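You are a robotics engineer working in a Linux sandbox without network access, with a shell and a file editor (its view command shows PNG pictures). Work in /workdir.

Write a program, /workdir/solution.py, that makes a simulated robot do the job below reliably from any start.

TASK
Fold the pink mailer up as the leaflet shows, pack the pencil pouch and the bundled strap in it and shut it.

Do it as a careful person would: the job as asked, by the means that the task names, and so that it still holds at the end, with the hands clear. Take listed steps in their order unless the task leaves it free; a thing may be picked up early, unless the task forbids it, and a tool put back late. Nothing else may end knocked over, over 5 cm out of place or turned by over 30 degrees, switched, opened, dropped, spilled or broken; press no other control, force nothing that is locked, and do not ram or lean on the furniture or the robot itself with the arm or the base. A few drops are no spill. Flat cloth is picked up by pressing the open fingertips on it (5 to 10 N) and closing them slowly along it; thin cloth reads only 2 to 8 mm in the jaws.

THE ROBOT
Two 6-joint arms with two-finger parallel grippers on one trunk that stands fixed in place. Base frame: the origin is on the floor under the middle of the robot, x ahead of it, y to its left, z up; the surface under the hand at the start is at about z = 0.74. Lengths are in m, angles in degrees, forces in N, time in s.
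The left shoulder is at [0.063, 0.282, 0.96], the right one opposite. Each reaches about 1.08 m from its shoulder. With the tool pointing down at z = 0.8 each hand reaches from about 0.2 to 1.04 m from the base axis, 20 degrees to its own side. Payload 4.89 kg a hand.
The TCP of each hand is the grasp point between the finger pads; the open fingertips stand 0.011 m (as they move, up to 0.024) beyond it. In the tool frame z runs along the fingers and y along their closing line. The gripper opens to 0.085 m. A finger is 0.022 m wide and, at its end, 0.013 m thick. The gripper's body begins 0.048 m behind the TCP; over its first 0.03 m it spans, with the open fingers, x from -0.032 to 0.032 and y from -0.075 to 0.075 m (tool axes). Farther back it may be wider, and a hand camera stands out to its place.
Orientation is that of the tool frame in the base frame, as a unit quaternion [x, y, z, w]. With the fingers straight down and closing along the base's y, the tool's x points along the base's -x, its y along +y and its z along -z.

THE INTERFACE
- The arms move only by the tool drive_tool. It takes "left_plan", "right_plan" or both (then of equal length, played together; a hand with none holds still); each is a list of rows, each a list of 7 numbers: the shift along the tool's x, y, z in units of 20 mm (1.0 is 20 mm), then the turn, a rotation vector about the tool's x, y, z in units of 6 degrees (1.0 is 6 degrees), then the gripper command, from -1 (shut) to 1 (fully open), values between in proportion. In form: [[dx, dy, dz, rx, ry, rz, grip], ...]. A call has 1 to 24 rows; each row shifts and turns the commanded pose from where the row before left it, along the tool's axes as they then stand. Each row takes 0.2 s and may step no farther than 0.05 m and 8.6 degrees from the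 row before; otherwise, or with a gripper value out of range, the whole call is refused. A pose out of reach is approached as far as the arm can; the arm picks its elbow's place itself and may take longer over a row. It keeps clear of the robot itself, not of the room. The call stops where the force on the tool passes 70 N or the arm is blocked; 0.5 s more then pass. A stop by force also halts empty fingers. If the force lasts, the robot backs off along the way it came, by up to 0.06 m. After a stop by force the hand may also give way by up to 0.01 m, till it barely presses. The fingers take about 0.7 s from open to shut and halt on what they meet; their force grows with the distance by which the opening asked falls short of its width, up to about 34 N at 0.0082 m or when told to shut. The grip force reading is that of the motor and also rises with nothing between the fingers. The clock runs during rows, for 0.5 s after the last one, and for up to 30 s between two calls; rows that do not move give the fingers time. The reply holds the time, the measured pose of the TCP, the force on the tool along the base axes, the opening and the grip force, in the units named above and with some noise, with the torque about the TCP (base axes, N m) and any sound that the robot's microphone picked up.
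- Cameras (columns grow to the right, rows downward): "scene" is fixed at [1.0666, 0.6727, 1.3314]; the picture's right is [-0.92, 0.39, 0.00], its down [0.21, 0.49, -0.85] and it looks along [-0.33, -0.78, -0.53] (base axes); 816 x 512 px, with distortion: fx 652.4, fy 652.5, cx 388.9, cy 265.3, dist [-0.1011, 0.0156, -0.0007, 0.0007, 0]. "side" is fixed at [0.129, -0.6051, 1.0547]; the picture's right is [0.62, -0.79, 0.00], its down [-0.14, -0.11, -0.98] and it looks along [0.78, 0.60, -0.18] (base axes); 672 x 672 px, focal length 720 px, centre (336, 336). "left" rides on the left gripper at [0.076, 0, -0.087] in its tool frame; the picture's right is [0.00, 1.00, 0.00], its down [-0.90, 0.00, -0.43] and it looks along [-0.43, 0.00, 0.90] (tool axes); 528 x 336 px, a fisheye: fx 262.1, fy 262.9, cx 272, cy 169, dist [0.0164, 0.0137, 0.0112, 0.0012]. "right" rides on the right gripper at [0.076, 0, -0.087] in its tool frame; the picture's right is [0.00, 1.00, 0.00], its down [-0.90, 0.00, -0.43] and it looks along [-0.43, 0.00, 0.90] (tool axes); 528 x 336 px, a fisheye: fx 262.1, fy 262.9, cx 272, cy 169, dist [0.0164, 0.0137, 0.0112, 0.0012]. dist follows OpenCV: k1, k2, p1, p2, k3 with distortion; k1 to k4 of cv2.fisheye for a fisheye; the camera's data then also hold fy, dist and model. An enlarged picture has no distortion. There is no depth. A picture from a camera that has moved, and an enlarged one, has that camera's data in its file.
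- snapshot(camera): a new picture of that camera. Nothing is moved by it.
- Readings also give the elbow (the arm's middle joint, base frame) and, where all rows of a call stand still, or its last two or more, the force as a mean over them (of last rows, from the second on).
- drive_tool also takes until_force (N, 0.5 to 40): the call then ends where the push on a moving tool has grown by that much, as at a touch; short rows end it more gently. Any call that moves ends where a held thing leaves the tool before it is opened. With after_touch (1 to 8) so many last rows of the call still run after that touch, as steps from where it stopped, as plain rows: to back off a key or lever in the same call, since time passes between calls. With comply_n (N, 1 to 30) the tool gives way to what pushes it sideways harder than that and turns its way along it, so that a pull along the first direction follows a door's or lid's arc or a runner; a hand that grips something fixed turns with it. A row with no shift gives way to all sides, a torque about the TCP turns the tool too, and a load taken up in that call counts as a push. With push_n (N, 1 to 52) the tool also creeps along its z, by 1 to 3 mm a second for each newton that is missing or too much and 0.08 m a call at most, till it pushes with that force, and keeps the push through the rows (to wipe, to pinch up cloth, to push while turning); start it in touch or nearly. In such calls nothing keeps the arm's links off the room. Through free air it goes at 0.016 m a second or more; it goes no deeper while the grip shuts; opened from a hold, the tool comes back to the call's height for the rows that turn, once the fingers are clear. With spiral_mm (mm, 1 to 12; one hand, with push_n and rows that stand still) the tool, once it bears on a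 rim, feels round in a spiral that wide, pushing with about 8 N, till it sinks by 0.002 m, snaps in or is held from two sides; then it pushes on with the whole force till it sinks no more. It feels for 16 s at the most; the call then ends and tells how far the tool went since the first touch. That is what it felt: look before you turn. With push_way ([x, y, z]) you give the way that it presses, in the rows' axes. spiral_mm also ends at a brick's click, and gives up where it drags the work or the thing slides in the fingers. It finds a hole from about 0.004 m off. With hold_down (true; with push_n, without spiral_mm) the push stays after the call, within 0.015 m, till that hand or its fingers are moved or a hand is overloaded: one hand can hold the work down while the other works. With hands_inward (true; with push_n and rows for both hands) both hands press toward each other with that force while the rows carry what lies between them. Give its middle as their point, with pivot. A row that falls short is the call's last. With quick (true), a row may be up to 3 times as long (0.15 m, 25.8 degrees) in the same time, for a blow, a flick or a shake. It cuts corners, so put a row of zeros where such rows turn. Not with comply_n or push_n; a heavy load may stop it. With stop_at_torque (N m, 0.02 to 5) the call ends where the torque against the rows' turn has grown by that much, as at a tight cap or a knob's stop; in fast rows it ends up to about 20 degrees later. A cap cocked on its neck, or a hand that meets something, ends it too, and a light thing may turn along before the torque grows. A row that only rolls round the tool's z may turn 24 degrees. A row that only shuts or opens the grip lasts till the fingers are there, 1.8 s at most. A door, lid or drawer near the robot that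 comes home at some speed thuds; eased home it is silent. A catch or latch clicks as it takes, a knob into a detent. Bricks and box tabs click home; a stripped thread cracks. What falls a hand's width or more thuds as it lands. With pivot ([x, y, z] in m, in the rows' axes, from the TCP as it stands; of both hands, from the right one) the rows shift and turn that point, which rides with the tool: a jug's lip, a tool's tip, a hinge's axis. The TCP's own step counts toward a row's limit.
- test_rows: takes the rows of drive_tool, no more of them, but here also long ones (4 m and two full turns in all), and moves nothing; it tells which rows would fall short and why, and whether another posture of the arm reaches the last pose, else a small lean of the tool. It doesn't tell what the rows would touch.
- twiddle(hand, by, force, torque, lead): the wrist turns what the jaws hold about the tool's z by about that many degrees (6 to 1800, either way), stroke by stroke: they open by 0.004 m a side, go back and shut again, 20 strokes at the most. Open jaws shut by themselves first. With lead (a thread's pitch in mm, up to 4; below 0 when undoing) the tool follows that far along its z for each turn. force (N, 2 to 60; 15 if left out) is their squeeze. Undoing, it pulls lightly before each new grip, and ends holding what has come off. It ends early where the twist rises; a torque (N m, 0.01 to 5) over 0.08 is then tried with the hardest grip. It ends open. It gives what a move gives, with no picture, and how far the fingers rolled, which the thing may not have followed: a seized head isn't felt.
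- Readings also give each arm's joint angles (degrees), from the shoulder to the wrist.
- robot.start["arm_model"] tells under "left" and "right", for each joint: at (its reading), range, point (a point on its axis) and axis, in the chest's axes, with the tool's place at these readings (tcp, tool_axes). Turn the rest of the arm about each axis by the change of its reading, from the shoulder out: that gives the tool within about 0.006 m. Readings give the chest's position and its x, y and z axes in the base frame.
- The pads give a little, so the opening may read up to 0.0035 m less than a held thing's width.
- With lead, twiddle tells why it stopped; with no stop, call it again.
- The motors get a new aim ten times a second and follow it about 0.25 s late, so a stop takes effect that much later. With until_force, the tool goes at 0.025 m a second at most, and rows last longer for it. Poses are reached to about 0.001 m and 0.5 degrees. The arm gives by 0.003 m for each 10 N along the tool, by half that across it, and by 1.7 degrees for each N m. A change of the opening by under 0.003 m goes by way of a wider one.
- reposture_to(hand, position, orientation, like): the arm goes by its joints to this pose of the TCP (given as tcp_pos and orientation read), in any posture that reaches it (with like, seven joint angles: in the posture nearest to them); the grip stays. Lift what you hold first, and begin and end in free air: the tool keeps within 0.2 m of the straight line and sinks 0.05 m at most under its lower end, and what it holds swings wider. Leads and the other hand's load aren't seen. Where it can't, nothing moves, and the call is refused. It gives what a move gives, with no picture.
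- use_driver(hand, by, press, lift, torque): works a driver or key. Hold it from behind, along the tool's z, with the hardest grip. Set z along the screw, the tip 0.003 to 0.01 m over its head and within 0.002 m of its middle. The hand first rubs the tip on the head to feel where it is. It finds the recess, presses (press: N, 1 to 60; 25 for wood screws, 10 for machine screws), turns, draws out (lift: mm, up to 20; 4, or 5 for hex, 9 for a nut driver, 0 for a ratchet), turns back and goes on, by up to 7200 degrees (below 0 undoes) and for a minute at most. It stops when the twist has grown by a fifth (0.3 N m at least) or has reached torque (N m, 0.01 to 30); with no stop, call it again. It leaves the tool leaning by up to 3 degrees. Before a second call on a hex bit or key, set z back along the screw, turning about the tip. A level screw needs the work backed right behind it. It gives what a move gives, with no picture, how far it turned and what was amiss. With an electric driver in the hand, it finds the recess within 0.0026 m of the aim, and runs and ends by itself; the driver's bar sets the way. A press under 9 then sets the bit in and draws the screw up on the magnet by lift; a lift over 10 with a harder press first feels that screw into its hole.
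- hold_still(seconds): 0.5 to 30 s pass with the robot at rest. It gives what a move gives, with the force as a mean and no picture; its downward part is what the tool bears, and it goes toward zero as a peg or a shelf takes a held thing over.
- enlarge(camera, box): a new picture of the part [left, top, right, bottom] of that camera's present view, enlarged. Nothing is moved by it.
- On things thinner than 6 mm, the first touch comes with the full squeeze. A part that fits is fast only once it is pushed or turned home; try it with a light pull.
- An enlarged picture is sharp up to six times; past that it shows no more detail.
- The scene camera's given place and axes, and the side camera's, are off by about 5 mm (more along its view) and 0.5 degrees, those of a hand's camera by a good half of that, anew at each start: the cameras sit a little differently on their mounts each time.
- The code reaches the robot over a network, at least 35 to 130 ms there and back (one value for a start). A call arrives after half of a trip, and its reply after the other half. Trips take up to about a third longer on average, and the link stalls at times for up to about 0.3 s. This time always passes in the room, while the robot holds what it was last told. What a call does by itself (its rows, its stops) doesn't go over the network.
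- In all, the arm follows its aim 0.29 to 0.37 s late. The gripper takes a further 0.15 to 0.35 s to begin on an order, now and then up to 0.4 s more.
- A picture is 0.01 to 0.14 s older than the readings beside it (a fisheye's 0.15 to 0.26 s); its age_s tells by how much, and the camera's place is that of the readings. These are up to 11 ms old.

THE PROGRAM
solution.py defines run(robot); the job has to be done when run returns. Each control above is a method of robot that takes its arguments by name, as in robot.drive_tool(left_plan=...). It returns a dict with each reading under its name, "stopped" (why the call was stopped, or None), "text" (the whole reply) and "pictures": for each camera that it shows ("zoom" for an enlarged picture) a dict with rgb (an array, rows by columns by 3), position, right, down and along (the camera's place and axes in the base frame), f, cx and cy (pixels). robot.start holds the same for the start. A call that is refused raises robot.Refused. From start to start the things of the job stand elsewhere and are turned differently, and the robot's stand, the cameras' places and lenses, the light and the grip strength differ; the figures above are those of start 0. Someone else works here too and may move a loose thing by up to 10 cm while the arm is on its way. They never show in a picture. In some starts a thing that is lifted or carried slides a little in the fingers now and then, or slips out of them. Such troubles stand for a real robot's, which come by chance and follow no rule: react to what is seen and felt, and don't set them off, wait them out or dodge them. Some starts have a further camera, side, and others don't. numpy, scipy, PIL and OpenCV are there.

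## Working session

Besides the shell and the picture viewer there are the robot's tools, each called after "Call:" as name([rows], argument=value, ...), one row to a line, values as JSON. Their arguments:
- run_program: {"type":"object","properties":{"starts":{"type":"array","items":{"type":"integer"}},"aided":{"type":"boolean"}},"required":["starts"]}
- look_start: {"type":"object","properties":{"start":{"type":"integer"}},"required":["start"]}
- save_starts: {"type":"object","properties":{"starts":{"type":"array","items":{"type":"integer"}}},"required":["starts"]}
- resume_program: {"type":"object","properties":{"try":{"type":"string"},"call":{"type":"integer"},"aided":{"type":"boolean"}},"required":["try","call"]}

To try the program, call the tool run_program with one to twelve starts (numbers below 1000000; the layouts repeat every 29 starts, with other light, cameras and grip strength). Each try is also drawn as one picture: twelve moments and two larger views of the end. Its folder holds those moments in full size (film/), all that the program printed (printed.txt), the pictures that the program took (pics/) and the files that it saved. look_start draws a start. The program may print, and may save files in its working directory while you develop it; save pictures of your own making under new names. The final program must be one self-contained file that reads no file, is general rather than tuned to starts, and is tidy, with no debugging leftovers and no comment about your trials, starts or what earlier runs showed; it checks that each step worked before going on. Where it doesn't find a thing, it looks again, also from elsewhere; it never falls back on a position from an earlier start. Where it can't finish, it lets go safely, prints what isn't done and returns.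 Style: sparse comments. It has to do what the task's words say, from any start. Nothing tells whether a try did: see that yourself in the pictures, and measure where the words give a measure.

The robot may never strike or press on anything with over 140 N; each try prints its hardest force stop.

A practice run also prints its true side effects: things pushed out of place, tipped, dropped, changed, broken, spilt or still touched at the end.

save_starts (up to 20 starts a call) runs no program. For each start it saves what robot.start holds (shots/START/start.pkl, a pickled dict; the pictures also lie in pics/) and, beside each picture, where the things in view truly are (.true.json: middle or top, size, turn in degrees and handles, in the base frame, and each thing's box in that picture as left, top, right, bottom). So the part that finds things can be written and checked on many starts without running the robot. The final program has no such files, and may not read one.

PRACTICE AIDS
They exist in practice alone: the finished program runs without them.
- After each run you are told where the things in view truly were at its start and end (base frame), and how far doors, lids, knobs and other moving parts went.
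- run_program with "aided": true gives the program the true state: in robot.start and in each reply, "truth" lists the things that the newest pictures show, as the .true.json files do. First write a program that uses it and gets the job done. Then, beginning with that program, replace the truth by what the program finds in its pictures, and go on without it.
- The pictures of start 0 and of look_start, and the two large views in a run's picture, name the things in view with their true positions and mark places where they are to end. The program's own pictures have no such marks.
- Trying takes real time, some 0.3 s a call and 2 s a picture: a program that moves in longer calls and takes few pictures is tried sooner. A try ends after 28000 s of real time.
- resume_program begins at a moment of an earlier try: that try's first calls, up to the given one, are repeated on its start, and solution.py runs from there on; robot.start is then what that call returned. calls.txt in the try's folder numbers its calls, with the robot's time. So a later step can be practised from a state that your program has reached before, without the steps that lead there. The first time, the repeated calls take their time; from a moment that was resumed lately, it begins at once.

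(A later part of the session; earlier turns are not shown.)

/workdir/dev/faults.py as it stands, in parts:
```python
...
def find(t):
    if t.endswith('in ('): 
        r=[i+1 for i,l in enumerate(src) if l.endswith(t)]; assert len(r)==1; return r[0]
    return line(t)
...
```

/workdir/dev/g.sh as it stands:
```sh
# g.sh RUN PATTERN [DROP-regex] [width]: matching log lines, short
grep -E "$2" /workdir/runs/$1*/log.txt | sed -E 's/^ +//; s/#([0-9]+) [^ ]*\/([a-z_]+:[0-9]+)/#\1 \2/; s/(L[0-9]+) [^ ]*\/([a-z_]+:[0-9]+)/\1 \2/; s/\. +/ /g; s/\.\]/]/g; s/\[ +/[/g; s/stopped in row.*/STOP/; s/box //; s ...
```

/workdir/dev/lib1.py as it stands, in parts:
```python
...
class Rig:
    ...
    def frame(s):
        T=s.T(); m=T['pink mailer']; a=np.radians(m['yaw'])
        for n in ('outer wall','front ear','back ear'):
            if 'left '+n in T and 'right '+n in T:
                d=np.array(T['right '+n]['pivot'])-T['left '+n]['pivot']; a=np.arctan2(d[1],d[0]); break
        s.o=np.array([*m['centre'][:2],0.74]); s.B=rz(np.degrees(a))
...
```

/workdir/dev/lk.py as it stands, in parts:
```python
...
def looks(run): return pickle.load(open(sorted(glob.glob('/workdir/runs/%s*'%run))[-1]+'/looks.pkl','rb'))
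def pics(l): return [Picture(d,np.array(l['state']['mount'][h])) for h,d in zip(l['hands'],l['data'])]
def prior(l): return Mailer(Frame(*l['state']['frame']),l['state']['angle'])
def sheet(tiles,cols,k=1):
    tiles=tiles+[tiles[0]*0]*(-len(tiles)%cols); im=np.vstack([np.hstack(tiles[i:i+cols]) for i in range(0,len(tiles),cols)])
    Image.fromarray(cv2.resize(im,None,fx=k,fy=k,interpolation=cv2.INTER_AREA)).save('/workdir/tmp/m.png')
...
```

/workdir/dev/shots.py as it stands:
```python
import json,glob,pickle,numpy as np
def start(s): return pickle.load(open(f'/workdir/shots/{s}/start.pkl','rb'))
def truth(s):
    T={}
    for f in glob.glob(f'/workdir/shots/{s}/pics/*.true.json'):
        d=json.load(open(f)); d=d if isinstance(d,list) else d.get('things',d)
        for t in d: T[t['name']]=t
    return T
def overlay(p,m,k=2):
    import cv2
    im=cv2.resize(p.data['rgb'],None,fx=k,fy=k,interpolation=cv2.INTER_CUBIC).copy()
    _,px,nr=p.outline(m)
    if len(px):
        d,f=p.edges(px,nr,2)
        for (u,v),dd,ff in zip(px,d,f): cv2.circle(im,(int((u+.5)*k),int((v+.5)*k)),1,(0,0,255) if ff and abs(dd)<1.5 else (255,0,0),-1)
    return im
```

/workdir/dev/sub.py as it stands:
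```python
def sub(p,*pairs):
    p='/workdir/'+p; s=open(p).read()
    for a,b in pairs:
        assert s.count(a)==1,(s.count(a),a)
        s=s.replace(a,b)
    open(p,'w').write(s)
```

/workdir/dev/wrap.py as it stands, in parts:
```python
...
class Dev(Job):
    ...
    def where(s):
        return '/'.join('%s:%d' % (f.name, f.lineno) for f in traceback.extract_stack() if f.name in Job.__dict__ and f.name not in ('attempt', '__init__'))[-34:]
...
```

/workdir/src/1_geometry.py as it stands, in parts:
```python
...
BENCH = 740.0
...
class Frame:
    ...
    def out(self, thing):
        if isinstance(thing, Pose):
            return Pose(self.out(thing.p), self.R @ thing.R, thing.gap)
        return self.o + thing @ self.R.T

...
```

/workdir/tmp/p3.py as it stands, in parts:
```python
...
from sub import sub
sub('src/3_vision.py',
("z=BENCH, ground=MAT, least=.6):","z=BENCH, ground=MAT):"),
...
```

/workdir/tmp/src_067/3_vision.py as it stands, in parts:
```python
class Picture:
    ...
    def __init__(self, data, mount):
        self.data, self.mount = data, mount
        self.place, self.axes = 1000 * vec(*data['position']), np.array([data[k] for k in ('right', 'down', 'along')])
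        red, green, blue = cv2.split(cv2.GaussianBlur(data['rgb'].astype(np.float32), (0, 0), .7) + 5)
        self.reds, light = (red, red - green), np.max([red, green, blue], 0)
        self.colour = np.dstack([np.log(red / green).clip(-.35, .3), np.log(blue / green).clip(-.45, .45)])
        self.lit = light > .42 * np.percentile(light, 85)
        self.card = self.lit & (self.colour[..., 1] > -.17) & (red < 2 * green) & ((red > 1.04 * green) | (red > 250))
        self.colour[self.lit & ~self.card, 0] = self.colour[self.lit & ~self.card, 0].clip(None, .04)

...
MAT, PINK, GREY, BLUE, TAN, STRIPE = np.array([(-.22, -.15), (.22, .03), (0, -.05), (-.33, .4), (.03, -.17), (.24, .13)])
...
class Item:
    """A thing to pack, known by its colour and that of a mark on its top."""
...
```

Call:
run_program(starts=[12,13,16,15], aided=true)

```text
start 12: the program ran to its end; ended at 690 s after 374 calls; force stops 0; side effects: none; picture: runs/069_start12/film.png
truly, at the start (base frame, m): pink mailer middle [0.718, 0.108, 0.741], turned -111.0 degrees; pencil pouch middle [0.997, 0.234, 0.749], turned -94.0 degrees; pink mailer inside top [0.722, 0.106, 0.743], turned -111.0 degrees; bundled strap middle [0.916, -0.169, 0.748], turned -32.0 degrees; pink mailer left front ear middle [0.682, 0.241, 0.741], turned to -0.0 degrees (shut 90.0, open 0.0); pivot pin middle [0.715, -0.32, 0.763], turned -90.0 degrees; pink mailer right inner wall middle [0.65, -0.065, 0.741], turned to 0.0 degrees (shut 90.0, open 0.0); pink mailer front wall middle [0.641, 0.138, 0.741], turned to 0.0 degrees (shut 90.0, open 0.0); pink mailer left outer wall middle [0.762, 0.22, 0.741], turned to -0.0 degrees (shut 90.0, open 0.0); ball grip middle [0.715, -0.405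, 0.758], turned -90.0 degrees; pink mailer left wall top middle [0.774, 0.251, 0.741], turned to 0.0 degrees (shut 90.0, open 0.0); pink mailer left inner wall middle [0.786, 0.281, 0.741], turned to 0.0 degrees (shut 90.0, open 0.0); return spring middle [0.785, -0.32, 0.755], turned -90.0 degrees; pink mailer right wall top middle [0.662, -0.035, 0.741], turned to 0.0 degrees (shut 90.0, open 0.0); press ram middle [0.865, -0.32, 0.791], turned -90.0 degrees; pink mailer right outer wall middle [0.674, -0.004, 0.741], turned to -0.0 degrees (shut 90.0, open 0.0)
truly, at the end (base frame, m): pink mailer middle [0.67, 0.057, 0.741], turned -89.0 degrees; pencil pouch middle [0.921, 0.254, 0.749], turned -104.0 degrees; pink mailer inside top [0.674, 0.057, 0.743], turned -89.0 degrees; bundled strap middle [0.916, -0.169, 0.748], turned -32.0 degrees; pink mailer right lid wing middle [0.734, -0.043, 0.853], turned to 0.8 degrees (shut 90.0, open 0.0); pivot pin middle [0.715, -0.32, 0.763], turned -90.0 degrees; pink mailer right wall top middle [0.672, -0.031, 0.8], turned to 91.9 degrees (shut 90.0, open 0.0); return spring middle [0.785, -0.32, 0.755], turned -90.0 degrees; pink mailer left lid wing middle [0.73, 0.159, 0.853], turned to 1.3 degrees (shut 90.0, open 0.0); pink mailer right outer wall middle [0.672, -0.034, 0.771], turned to 89.5 degrees (shut 90.0, open 0.0); pink mailer right front ear middle [0.64, -0.031, 0.771], turned to 89.4 degrees (shut 90.0, open 0.0); pink mailer tuck flap middle [0.737, 0.058, 0.931], turned to 1.0 degrees (shut 90.0, open 0.0); pink mailer right inner wall middle [0.672, -0.027, 0.771], turned to 87.5 degrees (shut 90.0, open 0.0); ball grip middle [0.715, -0.405, 0.758], turned -90.0 degrees; pink mailer right back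 ear middle [0.704, -0.03, 0.771], turned to 89.4 degrees (shut 90.0, open 0.0); press ram middle [0.865, -0.32, 0.791], turned -90.0 degrees
truly, parts that move: pink mailer left front ear turns from 90 (shut) to 0 (open) degrees: -0 at the start, -1.2 to 159.9 on the way, 89.4 at the end; pink mailer right inner wall turns from 90 (shut) to 0 (open) degrees: 0 at the start, -0.3 to 109.5 on the way, 87.5 at the end; pink mailer front wall turns from 90 (shut) to 0 (open) degrees: 0 at the start, 0 to 95.2 on the way, 86.4 at the end; pink mailer left outer wall turns from 90 (shut) to 0 (open) degrees: -0 at the start, -0.1 to 90.4 on the way, 89.5 at the end; pink mailer left wall top turns from 90 (shut) to 0 (open) degrees: 0 at the start, 0 to 94.2 on the way, 93 at the end; pink mailer left inner wall turns from 90 (shut) to 0 (open) degrees: 0 at the start, 0 to 108.6 on the way, 86.3 at the end; pink mailer right wall top turns from 90 (shut) to 0 (open) degrees: 0 at the start, -0.2 to 93.3 on the way, 91.9 at the end; pink mailer right outer wall turns from 90 (shut) to 0 (open) degrees: -0 at the start, -0.1 to 90.4 on the way, 89.5 at the end
faults ['slip', 'T', 'T']
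TROUBLE #157 the back panel is folded by only 44 degrees ['first_side:1110', 'roll_side:1073', 'raise_side:1045', 'confirm:1055'] box 13.5 3.3 y-1.5 t1 | f=68 b=93 lfe=82 lbe=68 rfe=77 ro=-0
TROUBLE #274 INJECTED ['second_side:1119', 'roll_side:1073', 'raise_side:1047', 'go:627'] box -1.6 0.6 y-0.2 t0 | f=87 lfe=90 lbe=90 lo=90 lt=59 li=12 rfe=89 ro=90 rt=92 ri=87
TROUBLE #324 the left hand found nothing to hold down ['<lambda>:770', 'pack:1229', 'pick:1191', 'draw_near:1167'] box 0.6 -0.1 y-0.8 t0 | rfe=89 rbe=89 ro=90 rt=92 ri=88
TROUBLE #344 the left hand found nothing to hold down ['<lambda>:770', 'pack:1229', 'pick:1191', 'draw_near:1167'] box 0.6 -0.0 y-0.9 t0 | rfe=89 rbe=89 ro=90 rt=92 ri=88
TROUBLE #364 the left hand found nothing to hold down ['<lambda>:770', 'pack:1229', 'pick:1191', 'draw_near:1167'] box 0.6 -0.2 y-0.9 t0 | rfe=89 rbe=89 ro=90 rt=92 ri=88

start 13: the program ran to its end; ended at 955 s after 470 calls; force stops 0; side effects: none; picture: runs/069_start13/film.png
truly, at the start (base frame, m): pink mailer middle [0.7, -0.094, 0.741], turned -110.0 degrees; pencil pouch middle [0.934, 0.052, 0.749], turned -22.0 degrees; pink mailer inside top [0.704, -0.095, 0.743], turned -110.0 degrees; bundled strap middle [0.832, -0.37, 0.748], turned 101.0 degrees; pink mailer left front ear middle [0.662, 0.039, 0.741], turned to -0.0 degrees (shut 90.0, open 0.0); pink mailer left inner wall middle [0.765, 0.08, 0.741], turned to 0.0 degrees (shut 90.0, open 0.0); pink mailer left wall top middle [0.754, 0.05, 0.741], turned to 0.0 degrees (shut 90.0, open 0.0); pink mailer right inner wall middle [0.636, -0.268, 0.741], turned to 0.0 degrees (shut 90.0, open 0.0); pink mailer left outer wall middle [0.742, 0.019, 0.741], turned to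 -0.0 degrees (shut 90.0, open 0.0); pink mailer right wall top middle [0.647, -0.237, 0.741], turned to 0.0 degrees (shut 90.0, open 0.0); pink mailer right outer wall middle [0.658, -0.207, 0.741], turned to -0.0 degrees (shut 90.0, open 0.0); pink mailer right front ear middle [0.585, -0.169, 0.741], turned to -0.0 degrees (shut 90.0, open 0.0); pink mailer front wall middle [0.622, -0.065, 0.741], turned to 0.0 degrees (shut 90.0, open 0.0); pivot pin middle [0.715, -0.47, 0.763], turned -90.0 degrees; pink mailer left back ear middle [0.816, -0.018, 0.741], turned to 0.0 degrees (shut 90.0, open 0.0); pink mailer right back ear middle [0.739, -0.227, 0.741], turned to 0.0 degrees (shut 90.0, open 0.0)
truly, at the end (base frame, m): pink mailer middle [0.672, -0.097, 0.741], turned -89.0 degrees; pencil pouch middle [0.663, -0.096, 0.752], turned -89.0 degrees; pink mailer inside top [0.676, -0.097, 0.743], turned -89.0 degrees; bundled strap middle [0.664, -0.098, 0.769], turned -89.0 degrees; pink mailer right wall top middle [0.674, -0.185, 0.8], turned to 91.7 degrees (shut 90.0, open 0.0); pink mailer left wall top middle [0.67, -0.01, 0.801], turned to 90.1 degrees (shut 90.0, open 0.0); pink mailer right outer wall middle [0.674, -0.188, 0.771], turned to 89.5 degrees (shut 90.0, open 0.0); pink mailer right front ear middle [0.642, -0.186, 0.771], turned to 89.4 degrees (shut 90.0, open 0.0); pink mailer left outer wall middle [0.67, -0.006, 0.771], turned to 89.5 degrees (shut 90.0, open 0.0); pink mailer left front ear middle [0.638, -0.011, 0.771], turned to 89.4 degrees (shut 90.0, open 0.0); pink mailer right lid wing middle [0.674, -0.177, 0.777], turned to 89.0 degrees (shut 90.0, open 0.0); pink mailer right inner wall middle [0.674, -0.181, 0.771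], turned to 87.6 degrees (shut 90.0, open 0.0); pink mailer left inner wall middle [0.67, -0.014, 0.772], turned to 89.2 degrees (shut 90.0, open 0.0); pink mailer left lid wing middle [0.671, -0.02, 0.777], turned to 94.9 degrees (shut 90.0, open 0.0); pink mailer right back ear middle [0.704, -0.184, 0.769], turned to 89.5 degrees (shut 90.0, open 0.0); pink mailer left back ear middle [0.699, -0.009, 0.769], turned to 89.5 degrees (shut 90.0, open 0.0)
truly, parts that move: pink mailer left front ear turns from 90 (shut) to 0 (open) degrees: -0 at the start, -1.1 to 150.5 on the way, 89.4 at the end; pink mailer left inner wall turns from 90 (shut) to 0 (open) degrees: 0 at the start, 0 to 108.8 on the way, 89.2 at the end; pink mailer left wall top turns from 90 (shut) to 0 (open) degrees: 0 at the start, 0 to 94.2 on the way, 90.1 at the end; pink mailer right inner wall turns from 90 (shut) to 0 (open) degrees: 0 at the start, 0 to 108.7 on the way, 87.6 at the end; pink mailer left outer wall turns from 90 (shut) to 0 (open) degrees: -0 at the start, -0.1 to 90.4 on the way, 89.5 at the end; pink mailer right wall top turns from 90 (shut) to 0 (open) degrees: 0 at the start, 0 to 94 on the way, 91.7 at the end; pink mailer right outer wall turns from 90 (shut) to 0 (open) degrees: -0 at the start, -0 to 90.4 on the way, 89.5 at the end; pink mailer right front ear turns from 90 (shut) to 0 (open) degrees: -0 at the start, -1.7 to 153.6 on the way, 89.4 at the end
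faults ['T', 'T', 'open', 'T']
TROUBLE #68 INJECTED ['raise_back:932', 'go:627', 'both:614', 'move:1530'] box -2.0 0.7 y0.3 t0 | f=67 b=42 l=2
TROUBLE #175 INJECTED ['first_side:1110', 'roll_side:1073', 'raise_side:1047', 'go:627'] box -2.5 -1.4 y-0.4 t0 | lfe=90 lbe=90 rfe=90 rbe=90 ro=90 rt=58 ri=12
TROUBLE #288 the left hand does not hold what it should ['<lambda>:770', 'pack:1229', 'pick:1208', 'feel:683'] box -0.6 0.3 y0.1 t0 | l=1 lfe=89 lbe=89 lo=90 lt=92 li=87 rfe=89 ro=90 rt=93 ri=87
TROUBLE #389 INJECTED ['first_flaps:1286', 'fold_wing:1275', 'go:627', 'both:614'] box -1.8 0.7 y-0.2 t1 | b=88 t=59 lbe=89 lw=90 lo=90 lt=92 rbe=89 ro=90 rt=92 ri=87
done box -1.6 0.1 y-0.2 t0 | lfe=89 lbe=90 lw=95 lo=90 lt=90 li=89 rfe=89 rbe=90 rw=89 ro=90 rt=92 ri=88 wing z [0.777, 0.777]

start 16: the program ran to its end; ended at 818 s after 436 calls; force stops 2, the hardest at 70 N; side effects: none; picture: runs/069_start16/film.png
truly, at the start (base frame, m): pink mailer middle [0.673, -0.091, 0.741], turned -14.0 degrees; pencil pouch middle [0.6, 0.253, 0.749], turned -33.0 degrees; pink mailer inside top [0.674, -0.087, 0.743], turned -14.0 degrees; bundled strap middle [0.945, -0.077, 0.748], turned -134.0 degrees; pivot pin middle [0.838, -0.321, 0.763], turned -45.0 degrees; ball grip middle [0.898, -0.381, 0.758], turned -45.0 degrees; leaflet middle [0.877, 0.233, 0.873], turned -50.0 degrees; pink mailer right front ear middle [0.761, -0.198, 0.741], turned to -0.0 degrees (shut 90.0, open 0.0); pink mailer front wall middle [0.653, -0.172, 0.741], turned to 0.0 degrees (shut 90.0, open 0.0); return spring middle [0.888, -0.272, 0.755], turned -45.0 degrees; pink mailer tuck flap middle [0.732, 0.145, 0.741], turned to -0.0 degrees (shut 90.0, open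 0.0); pink mailer left lid wing middle [0.615, 0.094, 0.741], turned to 0.0 degrees (shut 90.0, open 0.0); press ram middle [0.944, -0.215, 0.791], turned -45.0 degrees; upper die middle [0.948, -0.332, 0.752], turned -45.0 degrees; pink mailer lid middle [0.713, 0.069, 0.741], turned to -0.0 degrees (shut 90.0, open 0.0); pink mailer left front ear middle [0.545, -0.144, 0.741], turned to -0.0 degrees (shut 90.0, open 0.0)
truly, at the end (base frame, m): pink mailer middle [0.546, -0.045, 0.741], turned -76.0 degrees; pencil pouch middle [0.539, -0.045, 0.752], turned -75.0 degrees; pink mailer inside top [0.55, -0.044, 0.743], turned -76.0 degrees; bundled strap middle [0.54, -0.044, 0.769], turned -76.0 degrees; pink mailer tuck flap middle [0.611, -0.029, 0.931], turned to 1.0 degrees (shut 90.0, open 0.0); pink mailer lid middle [0.606, -0.03, 0.853], turned to 0.7 degrees (shut 90.0, open 0.0); pink mailer left lid wing middle [0.581, 0.068, 0.853], turned to 1.3 degrees (shut 90.0, open 0.0); pink mailer right lid wing middle [0.631, -0.128, 0.853], turned to 0.1 degrees (shut 90.0, open 0.0); pink mailer left wall top middle [0.525, 0.04, 0.8], turned to 92.4 degrees (shut 90.0, open 0.0); pink mailer right wall top middle [0.568, -0.13, 0.8], turned to 92.9 degrees (shut 90.0, open 0.0); pink mailer front wall middle [0.492, -0.058, 0.771], turned to 86.5 degrees (shut 90.0, open 0.0); pink mailer left inner wall middle [0.526, 0.037, 0.771], turned to 86.9 degrees (shut 90.0, open 0.0); pink mailer left front ear middle [0.494, 0.032, 0.771], turned to 89.4 degrees (shut 90.0, open 0.0); pink mailer left outer wall middle [0.524, 0.044, 0.771], turned to 89.5 degrees (shut 90.0, open 0.0); pink mailer back wall middle [0.601, -0.031, 0.771], turned to 85.7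 degrees (shut 90.0, open 0.0); pink mailer left back ear middle [0.556, 0.048, 0.771], turned to 89.4 degrees (shut 90.0, open 0.0)
truly, parts that move: pink mailer right front ear turns from 90 (shut) to 0 (open) degrees: -0 at the start, -1.2 to 156.1 on the way, 89.4 at the end; pink mailer front wall turns from 90 (shut) to 0 (open) degrees: 0 at the start, 0 to 98.1 on the way, 86.5 at the end; pink mailer tuck flap turns from 90 (shut) to 0 (open) degrees: -0 at the start, -0 to 1.5 on the way, 1 at the end; pink mailer left lid wing turns from 90 (shut) to 0 (open) degrees: 0 at the start, 0 to 3.8 on the way, 1.3 at the end; pink mailer lid turns from 90 (shut) to 0 (open) degrees: -0 at the start, -0 to 7.7 on the way, 0.7 at the end; pink mailer left front ear turns from 90 (shut) to 0 (open) degrees: -0 at the start, -1.2 to 164.1 on the way, 89.4 at the end; pink mailer right outer wall turns from 90 (shut) to 0 (open) degrees: -0 at the start, -0.2 to 90.4 on the way, 89.5 at the end; pink mailer right wall top turns from 90 (shut) to 0 (open) degrees: 0 at the start, 0 to 94.3 on the way, 92.9 at the end
faults ['T', 'open', 'T', 'T']
TROUBLE #31 INJECTED ['raise_front:855', 'go:627', 'both:614', 'move:1530'] box 0.7 0.5 y0.6 t0 | f=92
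TROUBLE #75 the mailer has not come along ['carry:898', 'draw:894'] box -0.8 2.2 y0.4 t1 | f=69
TROUBLE #211 INJECTED ['first_side:1110', 'roll_side:1077', 'go:627', 'both:614'] box 2.3 0.4 y-0.2 t1 | f=88 lfe=88 lbe=88 rfe=89 rbe=89 ro=89 rt=87 ri=78
TROUBLE #363 the bundled strap is not in the mailer ['<lambda>:771', 'pack:1243'] box -0.7 0.1 y-0.1 t0 | lfe=89 lbe=89 lo=90 lt=92 li=87 rfe=89 rbe=89 ro=90 rt=93 ri=86
TROUBLE #407 the left hand did not get to its place ['<lambda>:771', 'pack:1229', 'pick:1191', 'draw_near:1167'] box -0.2 0.9 y-0.3 t0 | f=86 b=86 lfe=89 lbe=89 lo=90 lt=92 li=87 rfe=89 ro=90 rt=93 ri=86
TROUBLE #426 the left hand did not get to its place ['<lambda>:771', 'pack:1229', 'pick:1191', 'draw_near:1167'] box -0.2 2.2 y-0.5 t0 | f=86 b=86 lfe=89 lbe=89 lo=90 lt=92 li=87 rfe=89 ro=90 rt=93 ri=86

start 15: the program ran to its end; ended at 1103 s after 571 calls; force stops 0; side effects: none; picture: runs/069_start15/film.png
truly, at the start (base frame, m): pink mailer middle [0.742, 0.117, 0.741], turned -106.0 degrees; pencil pouch middle [0.942, 0.23, 0.749], turned 6.0 degrees; pink mailer inside top [0.745, 0.116, 0.743], turned -106.0 degrees; bundled strap middle [0.922, -0.205, 0.748], turned 170.0 degrees; pink mailer right inner wall middle [0.692, -0.062, 0.741], turned to 0.0 degrees (shut 90.0, open 0.0); pink mailer right wall top middle [0.7, -0.031, 0.741], turned to 0.0 degrees (shut 90.0, open 0.0); pivot pin middle [0.715, -0.32, 0.763], turned -90.0 degrees; pink mailer front wall middle [0.661, 0.139, 0.741], turned to 0.0 degrees (shut 90.0, open 0.0); pink mailer right outer wall middle [0.709, 0.001, 0.741], turned to -0.0 degrees (shut 90.0, open 0.0); pink mailer left front ear middle [0.692, 0.246, 0.741], turned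 to -0.0 degrees (shut 90.0, open 0.0); pink mailer right front ear middle [0.633, 0.032, 0.741], turned to -0.0 degrees (shut 90.0, open 0.0); return spring middle [0.785, -0.32, 0.755], turned -90.0 degrees; pink mailer right back ear middle [0.791, -0.012, 0.741], turned to 0.0 degrees (shut 90.0, open 0.0); press ram middle [0.865, -0.32, 0.791], turned -90.0 degrees; ball grip middle [0.715, -0.405, 0.758], turned -90.0 degrees; pink mailer left outer wall middle [0.774, 0.233, 0.741], turned to -0.0 degrees (shut 90.0, open 0.0)
truly, at the end (base frame, m): pink mailer middle [0.68, 0.042, 0.741], turned -90.0 degrees; pencil pouch middle [0.676, 0.045, 0.752], turned -91.0 degrees; pink mailer inside top [0.684, 0.042, 0.743], turned -90.0 degrees; bundled strap middle [0.677, 0.039, 0.769], turned -91.0 degrees; pink mailer tuck flap middle [0.724, 0.042, 0.921], turned to 53.0 degrees (shut 90.0, open 0.0); pink mailer right lid wing middle [0.721, -0.037, 0.854], turned to 89.6 degrees (shut 90.0, open 0.0); pink mailer left lid wing middle [0.721, 0.122, 0.854], turned to 90.9 degrees (shut 90.0, open 0.0); pink mailer lid middle [0.743, 0.042, 0.853], turned to 4.6 degrees (shut 90.0, open 0.0); pink mailer right wall top middle [0.68, -0.045, 0.801], turned to 84.1 degrees (shut 90.0, open 0.0); pink mailer left wall top middle [0.68, 0.13, 0.801], turned to 85.7 degrees (shut 90.0, open 0.0); pink mailer front wall middle [0.624, 0.042, 0.771], turned to 86.0 degrees (shut 90.0, open 0.0); pink mailer right outer wall middle [0.68, -0.049, 0.771], turned to 89.5 degrees (shut 90.0, open 0.0); pink mailer right inner wall middle [0.68, -0.042, 0.772], turned to 95.2 degrees (shut 90.0, open 0.0); pink mailer left inner wall middle [0.68, 0.126, 0.772],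 turned to 93.6 degrees (shut 90.0, open 0.0); pink mailer right back ear middle [0.714, -0.045, 0.772], turned to 89.4 degrees (shut 90.0, open 0.0); pink mailer left front ear middle [0.648, 0.13, 0.771], turned to 89.4 degrees (shut 90.0, open 0.0)
truly, parts that move: pink mailer right inner wall turns from 90 (shut) to 0 (open) degrees: 0 at the start, 0 to 109 on the way, 95.2 at the end; pink mailer right wall top turns from 90 (shut) to 0 (open) degrees: 0 at the start, 0 to 93.2 on the way, 84.1 at the end; pink mailer front wall turns from 90 (shut) to 0 (open) degrees: 0 at the start, 0 to 96.6 on the way, 86 at the end; pink mailer right outer wall turns from 90 (shut) to 0 (open) degrees: -0 at the start, -0 to 90.4 on the way, 89.5 at the end; pink mailer left front ear turns from 90 (shut) to 0 (open) degrees: -0 at the start, -1.1 to 156.1 on the way, 89.4 at the end; pink mailer right front ear turns from 90 (shut) to 0 (open) degrees: -0 at the start, -1.1 to 155 on the way, 89.4 at the end; pink mailer right back ear turns from 90 (shut) to 0 (open) degrees: 0 at the start, -26.9 to 149.2 on the way, 89.4 at the end; pink mailer left outer wall turns from 90 (shut) to 0 (open) degrees: -0 at the start, -0.1 to 90.4 on the way, 89.5 at the end
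faults ['T', 'open', 'T', 'slip', 'T', 'T']
TROUBLE #18 INJECTED ['raise_front:846', 'push:635', 'go:627', 'both:614'] box -1.4 3.7 y-0.5 t0 | f=21
TROUBLE #69 the left hand does not hold what it should ['raise_back:929', 'get_under_lid:907', 'feel:683'] box -10.4 11.8 y-2.3 t0 | f=68
TROUBLE #132 INJECTED ['right_ears:984', 'fold_ears:972', 'go:627', 'both:614'] box 1.0 -0.1 y0.0 t0 | f=87 b=73 lbe=-11 rbe=75
TROUBLE #294 the left outer panel is folded by only 2 degrees ['second_side:1121', 'check_side:1099', 'require:749'] box -0.4 1.1 y-0.4 t0 | lfe=80 lbe=60 rfe=89 rbe=89 ro=90 rt=92 ri=88
TROUBLE #324 the mailer is not to be seen ['second_side:1119', 'roll_side:1073', 'raise_side:1045', 'confirm:1054'] box -0.7 2.8 y-0.6 t6 | f=89 b=83 lfe=81 lbe=66 lo=24 lt=12 li=8 rfe=90 rbe=90 ro=90 rt=85 ri=94
TROUBLE #443 INJECTED ['first_flaps:1285', 'fold_tuck:1263', 'go:627', 'both:614'] box 1.6 -0.2 y-0.2 t0 | f=86 b=84 t=59 lfe=89 lbe=89 lo=90 lt=87 li=92 rt=85
TROUBLE #507 INJECTED ['shut:1357', 'tuck_in:1347', 'go:627', 'both:614'] box -0.6 2.9 y-0.4 t0 | f=86 l=71 t=100 lfe=89 lw=91 lt=86 rfe=90 rbe=90 rw=90 ro=90 rt=84 ri=95
TROUBLE #529 the left hand has met something ['shut:1357', 'tuck_in:1340', 'reopen:1314', 'approach:655'] box -0.7 1.9 y-0.5 t1 | l=40 t=76 lfe=89 lw=91 lo=90 lt=86 rfe=90 rbe=90 rw=90 ro=90 rt=84 ri=95
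TROUBLE #561 the left hand did not get to its place ['shut:1357', 'tuck_in:1344', 'steer:1333', 'go:627'] box -1.7 2.3 y-0.4 t0 | f=86 b=83 l=32 t=40 lw=91 lt=86 rfe=90 rbe=90 rw=90 ro=90 rt=84 ri=95
```

```bash
cd /workdir && bash dev/g.sh 069_start12 'ITEM|draw_near|fetch' 'f|b|l|lfe|lbe|rfe|rbe|lo|lt|li|ro|rt|ri' 110 | head -24; bash dev/g.sh 069_start16 'ITEM|TEXT' 'f|b|l' 130; ls runs/069_start1[26]/*.png
```

```text
ITEM L1 pencil pouch err [-1.6 -2.7] -1 at [-218.1  216.2    9 ]
ITEM L1 bundled strap err [-0.3 -0.4] -1 at [186.9 286.2   8 ]
#321 fetch:1175 l [-239 150 131] w0.2 F [-0 -1 0] 0.6 -0.1 y-0.5 t0 |
#322 fetch:1176 l [-164 339 100] w0.2 F [-0 0 -0] 0.6 -0.1 y-0.8 t0 |
#323 draw_near:1167 l [-164 336 32] w0.2 F [-0 -1 0] 0.6 -0.1 y-0.8 t0 |
#324 draw_near:1167 l [-165 340 16] w0.2 F [-0 -1 -1] 0.6 -0.1 y-0.8 t0 |
TROUBLE #324 the left hand found nothing to hold down ['<lambda>:770', 'pack:1229', 'pick:1191', 'draw_near:11
#341 fetch:1175 l [-240 151 130] w0.3 F [-0 -1 0] 0.6 -0.0 y-0.6 t0 |
#342 fetch:1176 l [-166 338 99] w0.3 F [1 -1 -1] 0.6 -0.0 y-0.9 t0 |
#343 draw_near:1167 l [-162 340 33] w0.3 F [-0 1 -0] 0.6 -0.0 y-0.9 t0 |
#344 draw_near:1167 l [-164 339 17] w0.3 F [1 -1 -1] 0.6 -0.0 y-0.9 t0 |
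TROUBLE #344 the left hand found nothing to hold down ['<lambda>:770', 'pack:1229', 'pick:1191', 'draw_near:11
#361 fetch:1175 l [-241 150 132] w0.0 F [-1 0 0] 0.6 -0.2 y-0.6 t0 |
#362 fetch:1176 l [-163 338 101] w0.0 F [0 -0 0] 0.6 -0.2 y-0.9 t0 |
#363 draw_near:1167 l [-161 339 32] w0.0 F [1 -0 -1] 0.6 -0.2 y-0.9 t0 |
#364 draw_near:1167 l [-164 339 17] w0.0 F [-1 -0 1] 0.6 -0.2 y-0.9 t0 |
TROUBLE #364 the left hand found nothing to hold down ['<lambda>:770', 'pack:1229', 'pick:1191', 'draw_near:11
ITEM L1 pencil pouch err [-3.1  0.3] -0 at [-154.7  315.5    9 ]
ITEM L1 bundled strap err [-0.9 -1.5] -0 at [260.7  80.4   8 ]
TEXT time: 62.6 left_tcp_pos: [0.673, -0.0463, 0.7683] left_orientation: [0.475, 0.831, -0.142, 0.253] left_wrist_force: [-4.2, 2.
TEXT time: 152.9 left_tcp_pos: [0.4307, 0.1931, 0.9265] left_orientation: [0.721, -0.547, 0.339, 0.255] left_wrist_force: [-0.9, -
TEXT time: 424.8 left_tcp_pos: [0.4987, 0.0436, 0.7768] left_orientation: [-0.118, 0.969, 0.025, 0.217] left_wrist_force: [-0.9, -
ITEM L30 pencil pouch err [-1.8 -0.9] 0 at [-274.2  142 9 ]
ITEM L34 bundled strap err [-0.5 -2 ] 0 at [132.2 394.1   8 ]
TEXT time: 699.9 left_tcp_pos: [0.4438, 0.1741, 0.9252] left_orientation: [0.716, -0.556, 0.333, 0.26] left_wrist_force: [-0.1, 0.
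TEXT time: 778.9 left_tcp_pos: [0.5195, -0.0319, 0.8012] left_orientation: [0.612, 0.791, 0.001, -0.001] left_wrist_force: [-2.5, 
TEXT time: 808.0 left_tcp_pos: [0.5201, -0.0331, 0.8015] left_orientation: [0.609, 0.793, -0.002, -0.002] left_wrist_force: [-2.7,
runs/069_start12/film.png
runs/069_start12/x_161.png
runs/069_start12/x_278.png
runs/069_start12/x_328.png
runs/069_start12/x_348.png
runs/069_start12/x_368.png
runs/069_start16/film.png
runs/069_start16/x_215.png
runs/069_start16/x_35.png
runs/069_start16/x_367.png
runs/069_start16/x_411.png
runs/069_start16/x_430.png
runs/069_start16/x_79.png
```

```bash
cd /workdir && cat dev/lk.py | head -40
```

```text
# lk.py RUN idx.. : refit saved looks, overlay -> tmp/m.png
import sys,glob,time; sys.path.insert(0,'/workdir/dev')
from shots import *
from PIL import Image
exec(''.join(open(f).read() for f in sorted(glob.glob('/workdir/src/*.py'))))
np.set_printoptions(precision=1,suppress=True,linewidth=200)
def looks(run): return pickle.load(open(sorted(glob.glob('/workdir/runs/%s*'%run))[-1]+'/looks.pkl','rb'))
def pics(l): return [Picture(d,np.array(l['state']['mount'][h])) for h,d in zip(l['hands'],l['data'])]
def prior(l): return Mailer(Frame(*l['state']['frame']),l['state']['angle'])
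def sheet(tiles,cols,k=1):
    tiles=tiles+[tiles[0]*0]*(-len(tiles)%cols); im=np.vstack([np.hstack(tiles[i:i+cols]) for i in range(0,len(tiles),cols)])
    Image.fromarray(cv2.resize(im,None,fx=k,fy=k,interpolation=cv2.INTER_AREA)).save('/workdir/tmp/m.png')
if __name__=='__main__':
    L=looks(sys.argv[1]); tiles=[]
    for i in map(int,sys.argv[2:]):
        l=L[i]; P=pics(l); h=Hands.__new__(Hands); h.mailer=prior(l); t=time.time()
        ok=h.recognise(P,l['unsure']) if 'unsure' in l else None
        print(i,l['where'],ok,'%.1fs'%(time.time()-t),{k:round(v) for k,v in h.mailer.angle.items() if v})
        tiles+=[overlay(p,h.mailer) for p in P]
    n=len(tiles); sheet(tiles,1 if n==1 else 2 if n<5 else 3,1 if n==1 else .7 if n<5 else .48)
```

```bash
cd /workdir && cat > dev/inbox.py <<'EOF'
import sys; sys.path.insert(0,'/workdir/dev')
from lk import *
items=[Item('pencil pouch', (125, 50, 18), GREY, STRIPE, (125, 12)),Item('bundled strap', (110, 36, 16), BLUE, TAN, (42, 36))]
_s=search; SC=[]
def search(*a):
    r=_s(*a); SC.append(r[1]); return r
import lk; lk.search=search
tiles=[]
for d in sys.argv[1:]:
  for run in sorted(glob.glob('/workdir/runs/%s*'%d)):
    L=pickle.load(open(run+'/looks.pkl','rb')); out=[]
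    for i,l in enumerate(L):
        if 'packed' in l['where'] and len(l['hands'])==1:
            P=pics(l); m=prior(l); r=[]
            for it,fl in zip(items,(3,21)):
                f=it.find(P,m.frame.o,50,BENCH+fl,PINK); r.append('%.2f'%SC[-1])
            out.append('L%d '%i+'/'.join(r)); tiles.append(l['data'][0]['rgb'][40:280,100:440])
    print(run[-11:],out)
sheet(tiles[-8:],4,.9)
EOF
python dev/inbox.py 068 069_start13 069_start15 069_start16
```

```text
068_start11 ['L22 0.83/0.24', 'L29 0.27/0.86']
/068_start3 ['L22 0.79/0.16', 'L26 0.33/0.86']
/068_start5 ['L23 0.88/0.21', 'L27 0.28/0.86']
/068_start9 []
069_start13 ['L30 0.23/0.17', 'L35 0.85/0.17', 'L39 0.32/0.86']
069_start15 ['L37 0.89/0.19', 'L41 0.31/0.89']
069_start16 ['L32 0.85/0.30', 'L36 0.28/0.54', 'L39 0.25/0.57']
```

View /workdir/tmp/m.png

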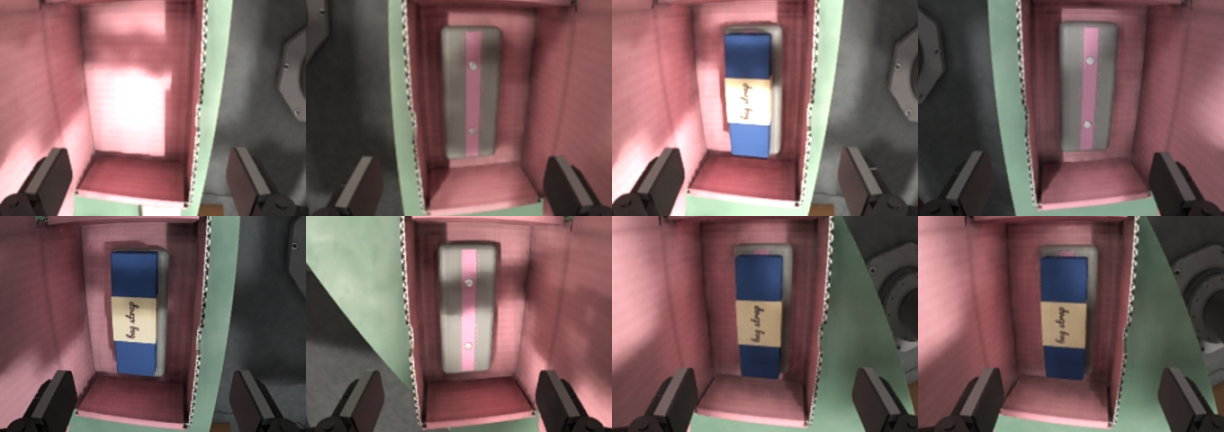

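```bash
cd /workdir && python - <<'EOF'
import sys; sys.path.insert(0,'/workdir/dev')
from sub import sub
sub('src/3_vision.py',("self.lit = light > .42 * np.percentile(light, 85)","self.lit = light > np.where(blue > 1.35 * green, .2, .42) * np.percentile(light, 85)"))
EOF
python dev/inbox.py 068_start3 069_start13 069_start15 069_start16; bash dev/g.sh 069_start15 '.' 'rfe|rbe|ro|rt|ri' 130 | awk '/INJECT slip/{f=1} f' | head -12;  bash dev/g.sh 069_start15 'confirm|raise_side' 'rfe|rbe' 150 | grep -B4 SEE | tail -12;  bash dev/g.sh 069_start1[236] 'SEE.*confirm' 'rfe|rbe|lfe|lbe' 170
```

```text
/068_start3 ['L22 0.79/0.16', 'L26 0.33/0.86']
069_start13 ['L30 0.23/0.17', 'L35 0.85/0.17', 'L39 0.33/0.87']
069_start15 ['L37 0.89/0.19', 'L41 0.32/0.89']
069_start16 ['L32 0.85/0.30', 'L36 0.24/0.87', 'L39 0.25/0.87']
INJECT slip
#253 raise_side:1040 r [36 -55 46] w6.0 F [-0 -0 -0] -1.2 1.7 y-0.7 t0 | f=88 b=87 lfe=80 lbe=77
#254 raise_side:1040 r [36 -54 45] w3.4 F [0 -0 0] -2.2 1.8 y-0.7 t0 | f=88 b=87 lfe=80 lbe=77
#255 raise_side:1041 l [-162 -2 14] w0.2 F [1 -0 0] -1.2 1.7 y-0.7 t0 | f=88 b=87 lfe=80 lbe=77
#256 raise_side:1042 r [29 -53 43] w3.4 F [8 -1 23] -9.2 3.8 y0.2 t1 | f=88 lfe=80 lbe=77
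#257 raise_side:1043 l [-146 -1 38] w0.2 F [1 0 -0] -9.2 3.8 y0.2 t1 | f=88 lfe=80 lbe=77
SEE #259 L24 confirm:1054 True [0.96, 0.96] -2.6 1.1 y0.3 t1 | f=88 lfe=80(73) lbe=77(71)
#260 raise_side:1046 l [-94 -3 89] w0.2 F [0 -0 -1] -10.2 3.9 y0.2 t1 | f=88 lfe=80 lbe=77 lo=0 lt=0
#261 raise_side:1047 l [-57 -2 77] w0.2 F [1 -0 0] -10.2 3.9 y0.2 t1 | f=88 b=87 lfe=80 lbe=77 lo=0
#262 raise_side:1048 l [-89 -2 74] w66.1 F [0 -0 1] -10.2 3.9 y0.2 t1 | f=88 lfe=80 lbe=77 lo=0 lt=0
#263 raise_side:1049 l [-79 -3 56] w56.1 F [-0 1 0] -10.2 3.9 y0.2 t1 | f=88 b=87 lfe=83 lbe=77 lo=0 lt=0
#264 roll_side:1076 l [-73 -2 55] w47.4 F [0 0 0] -10.2 3.9 y0.2 t1 | f=88 b=87 lfe=96 lbe=77 lo=0
#317 raise_side:1040 r [31 -56 44] w2.9 F [0 -1 -0] -2.7 -0.2 y0.4 t12 | f=87 b=87 lfe=80 ro=90 rt=92 ri=88
#318 raise_side:1041 l [-166 -2 13] w0.2 F [0 0 0] -1.8 -1.2 y0.4 t12 | f=87 b=87 lfe=80 lbe=60 lo=2 ro=90 rt=92 ri=88
#319 raise_side:1042 r [29 -54 33] w2.9 F [2 -0 4] -1.7 1.8 y0.1 t3 | f=87 b=84 lfe=80 lbe=61 lo=17 lt=16 li=12 ro=90 rt=92 ri=88
#320 raise_side:1043 l [-148 -2 38] w0.2 F [-10 1 -4] 0.3 2.8 y-0.6 t7 | f=90 b=83 lfe=80 lbe=63 lo=20 lt=14 li=9 ro=90 rt=88 ri=91
SEE #322 L28 confirm:1054 False [0.38, 0.51, 0.5, 0.53] 0.3 2.8 y-0.6 t7 | f=90(87) b=83(85) lfe=80(87) lbe=64(88) lo=21(45) lt=13(8) li=9(6) ro=90 rt
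SEE #324 L29 confirm:1054 False [0.41, 0.43, 0.69, 0.52] -0.7 2.8 y-0.6 t6 | f=89(87) b=83(85) lfe=81(87) lbe=66(88) lo=24(45) lt=12(8) li=8(6) ro=90 
--
#347 raise_side:1040 r [35 -54 46] w2.9 F [0 -0 -1] 0.8 1.1 y-0.4 t12 | f=88 b=83 lfe=80 ro=90 rt=85 ri=94
#348 raise_side:1041 l [-163 -3 12] w0.2 F [-1 -0 -1] 0.8 1.1 y-0.1 t12 | f=88 b=83 lfe=80 lbe=68 lo=9 ro=90 rt=85 ri=94
#349 raise_side:1042 r [27 -55 32] w2.9 F [1 -0 0] -2.2 1.1 y0.2 t1 | f=88 b=83 lfe=80 lbe=69 lo=26 lt=13 li=9 ro=90 rt=85 ri=94
#350 raise_side:1043 l [-147 -3 39] w0.2 F [-1 1 -1] -2.2 0.1 y0.5 t1 | f=88 lfe=84 lbe=79 lo=44 lt=5 ro=90 rt=85 ri=94
SEE #352 L32 confirm:1054 True [0.94, 0.92] -3.1 1.0 y0.4 t1 | f=88 lfe=84(87) lbe=79 lo=44 lt=5(3) ro=90 rt=85(90) ri=94(90)
/workdir/runs/069_start12/log.txt:SEE #157 L18 confirm:1054 True [0.18, 0.16, 0.54, 0.62] 13.5 3.3 y-1.5 t1 | f=68(87) b=93(44) ro=-0(10)
/workdir/runs/069_start12/log.txt:SEE #235 L26 confirm:1054 True [0.78, 0.8] 4.1 -4.2 y0.5 t2 | f=88 ro=41(48)
/workdir/runs/069_start12/log.txt:SEE #272 L29 confirm:1054 True [0.83, 0.82] -2.4 -0.7 y-0.1 t1 | f=88 lo=43 ro=90 rt=92 ri=87(90)
/workdir/runs/069_start13/log.txt:SEE #173 L19 confirm:1054 True [0.91, 0.9] 0.7 -0.5 y-0.1 t1 | f=87 ro=41 rt=4
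/workdir/runs/069_start13/log.txt:SEE #254 L26 confirm:1054 True [0.91, 0.87] -0.9 -1.2 y-0.4 t0 | f=87 lo=44 lt=3 ro=90 rt=93(90) ri=87(90)
/workdir/runs/069_start16/log.txt:SEE #205 L21 confirm:1054 True [0.82, 0.82] 1.8 -2.2 y0.5 t1 | f=88 ro=40(44) rt=4(0)
/workdir/runs/069_start16/log.txt:SEE #289 L28 confirm:1054 True [0.96, 0.94] -1.0 -0.2 y-0.0 t0 | f=87 lo=47 li=1(5) ro=90 rt=93(90) ri=86(90)
```

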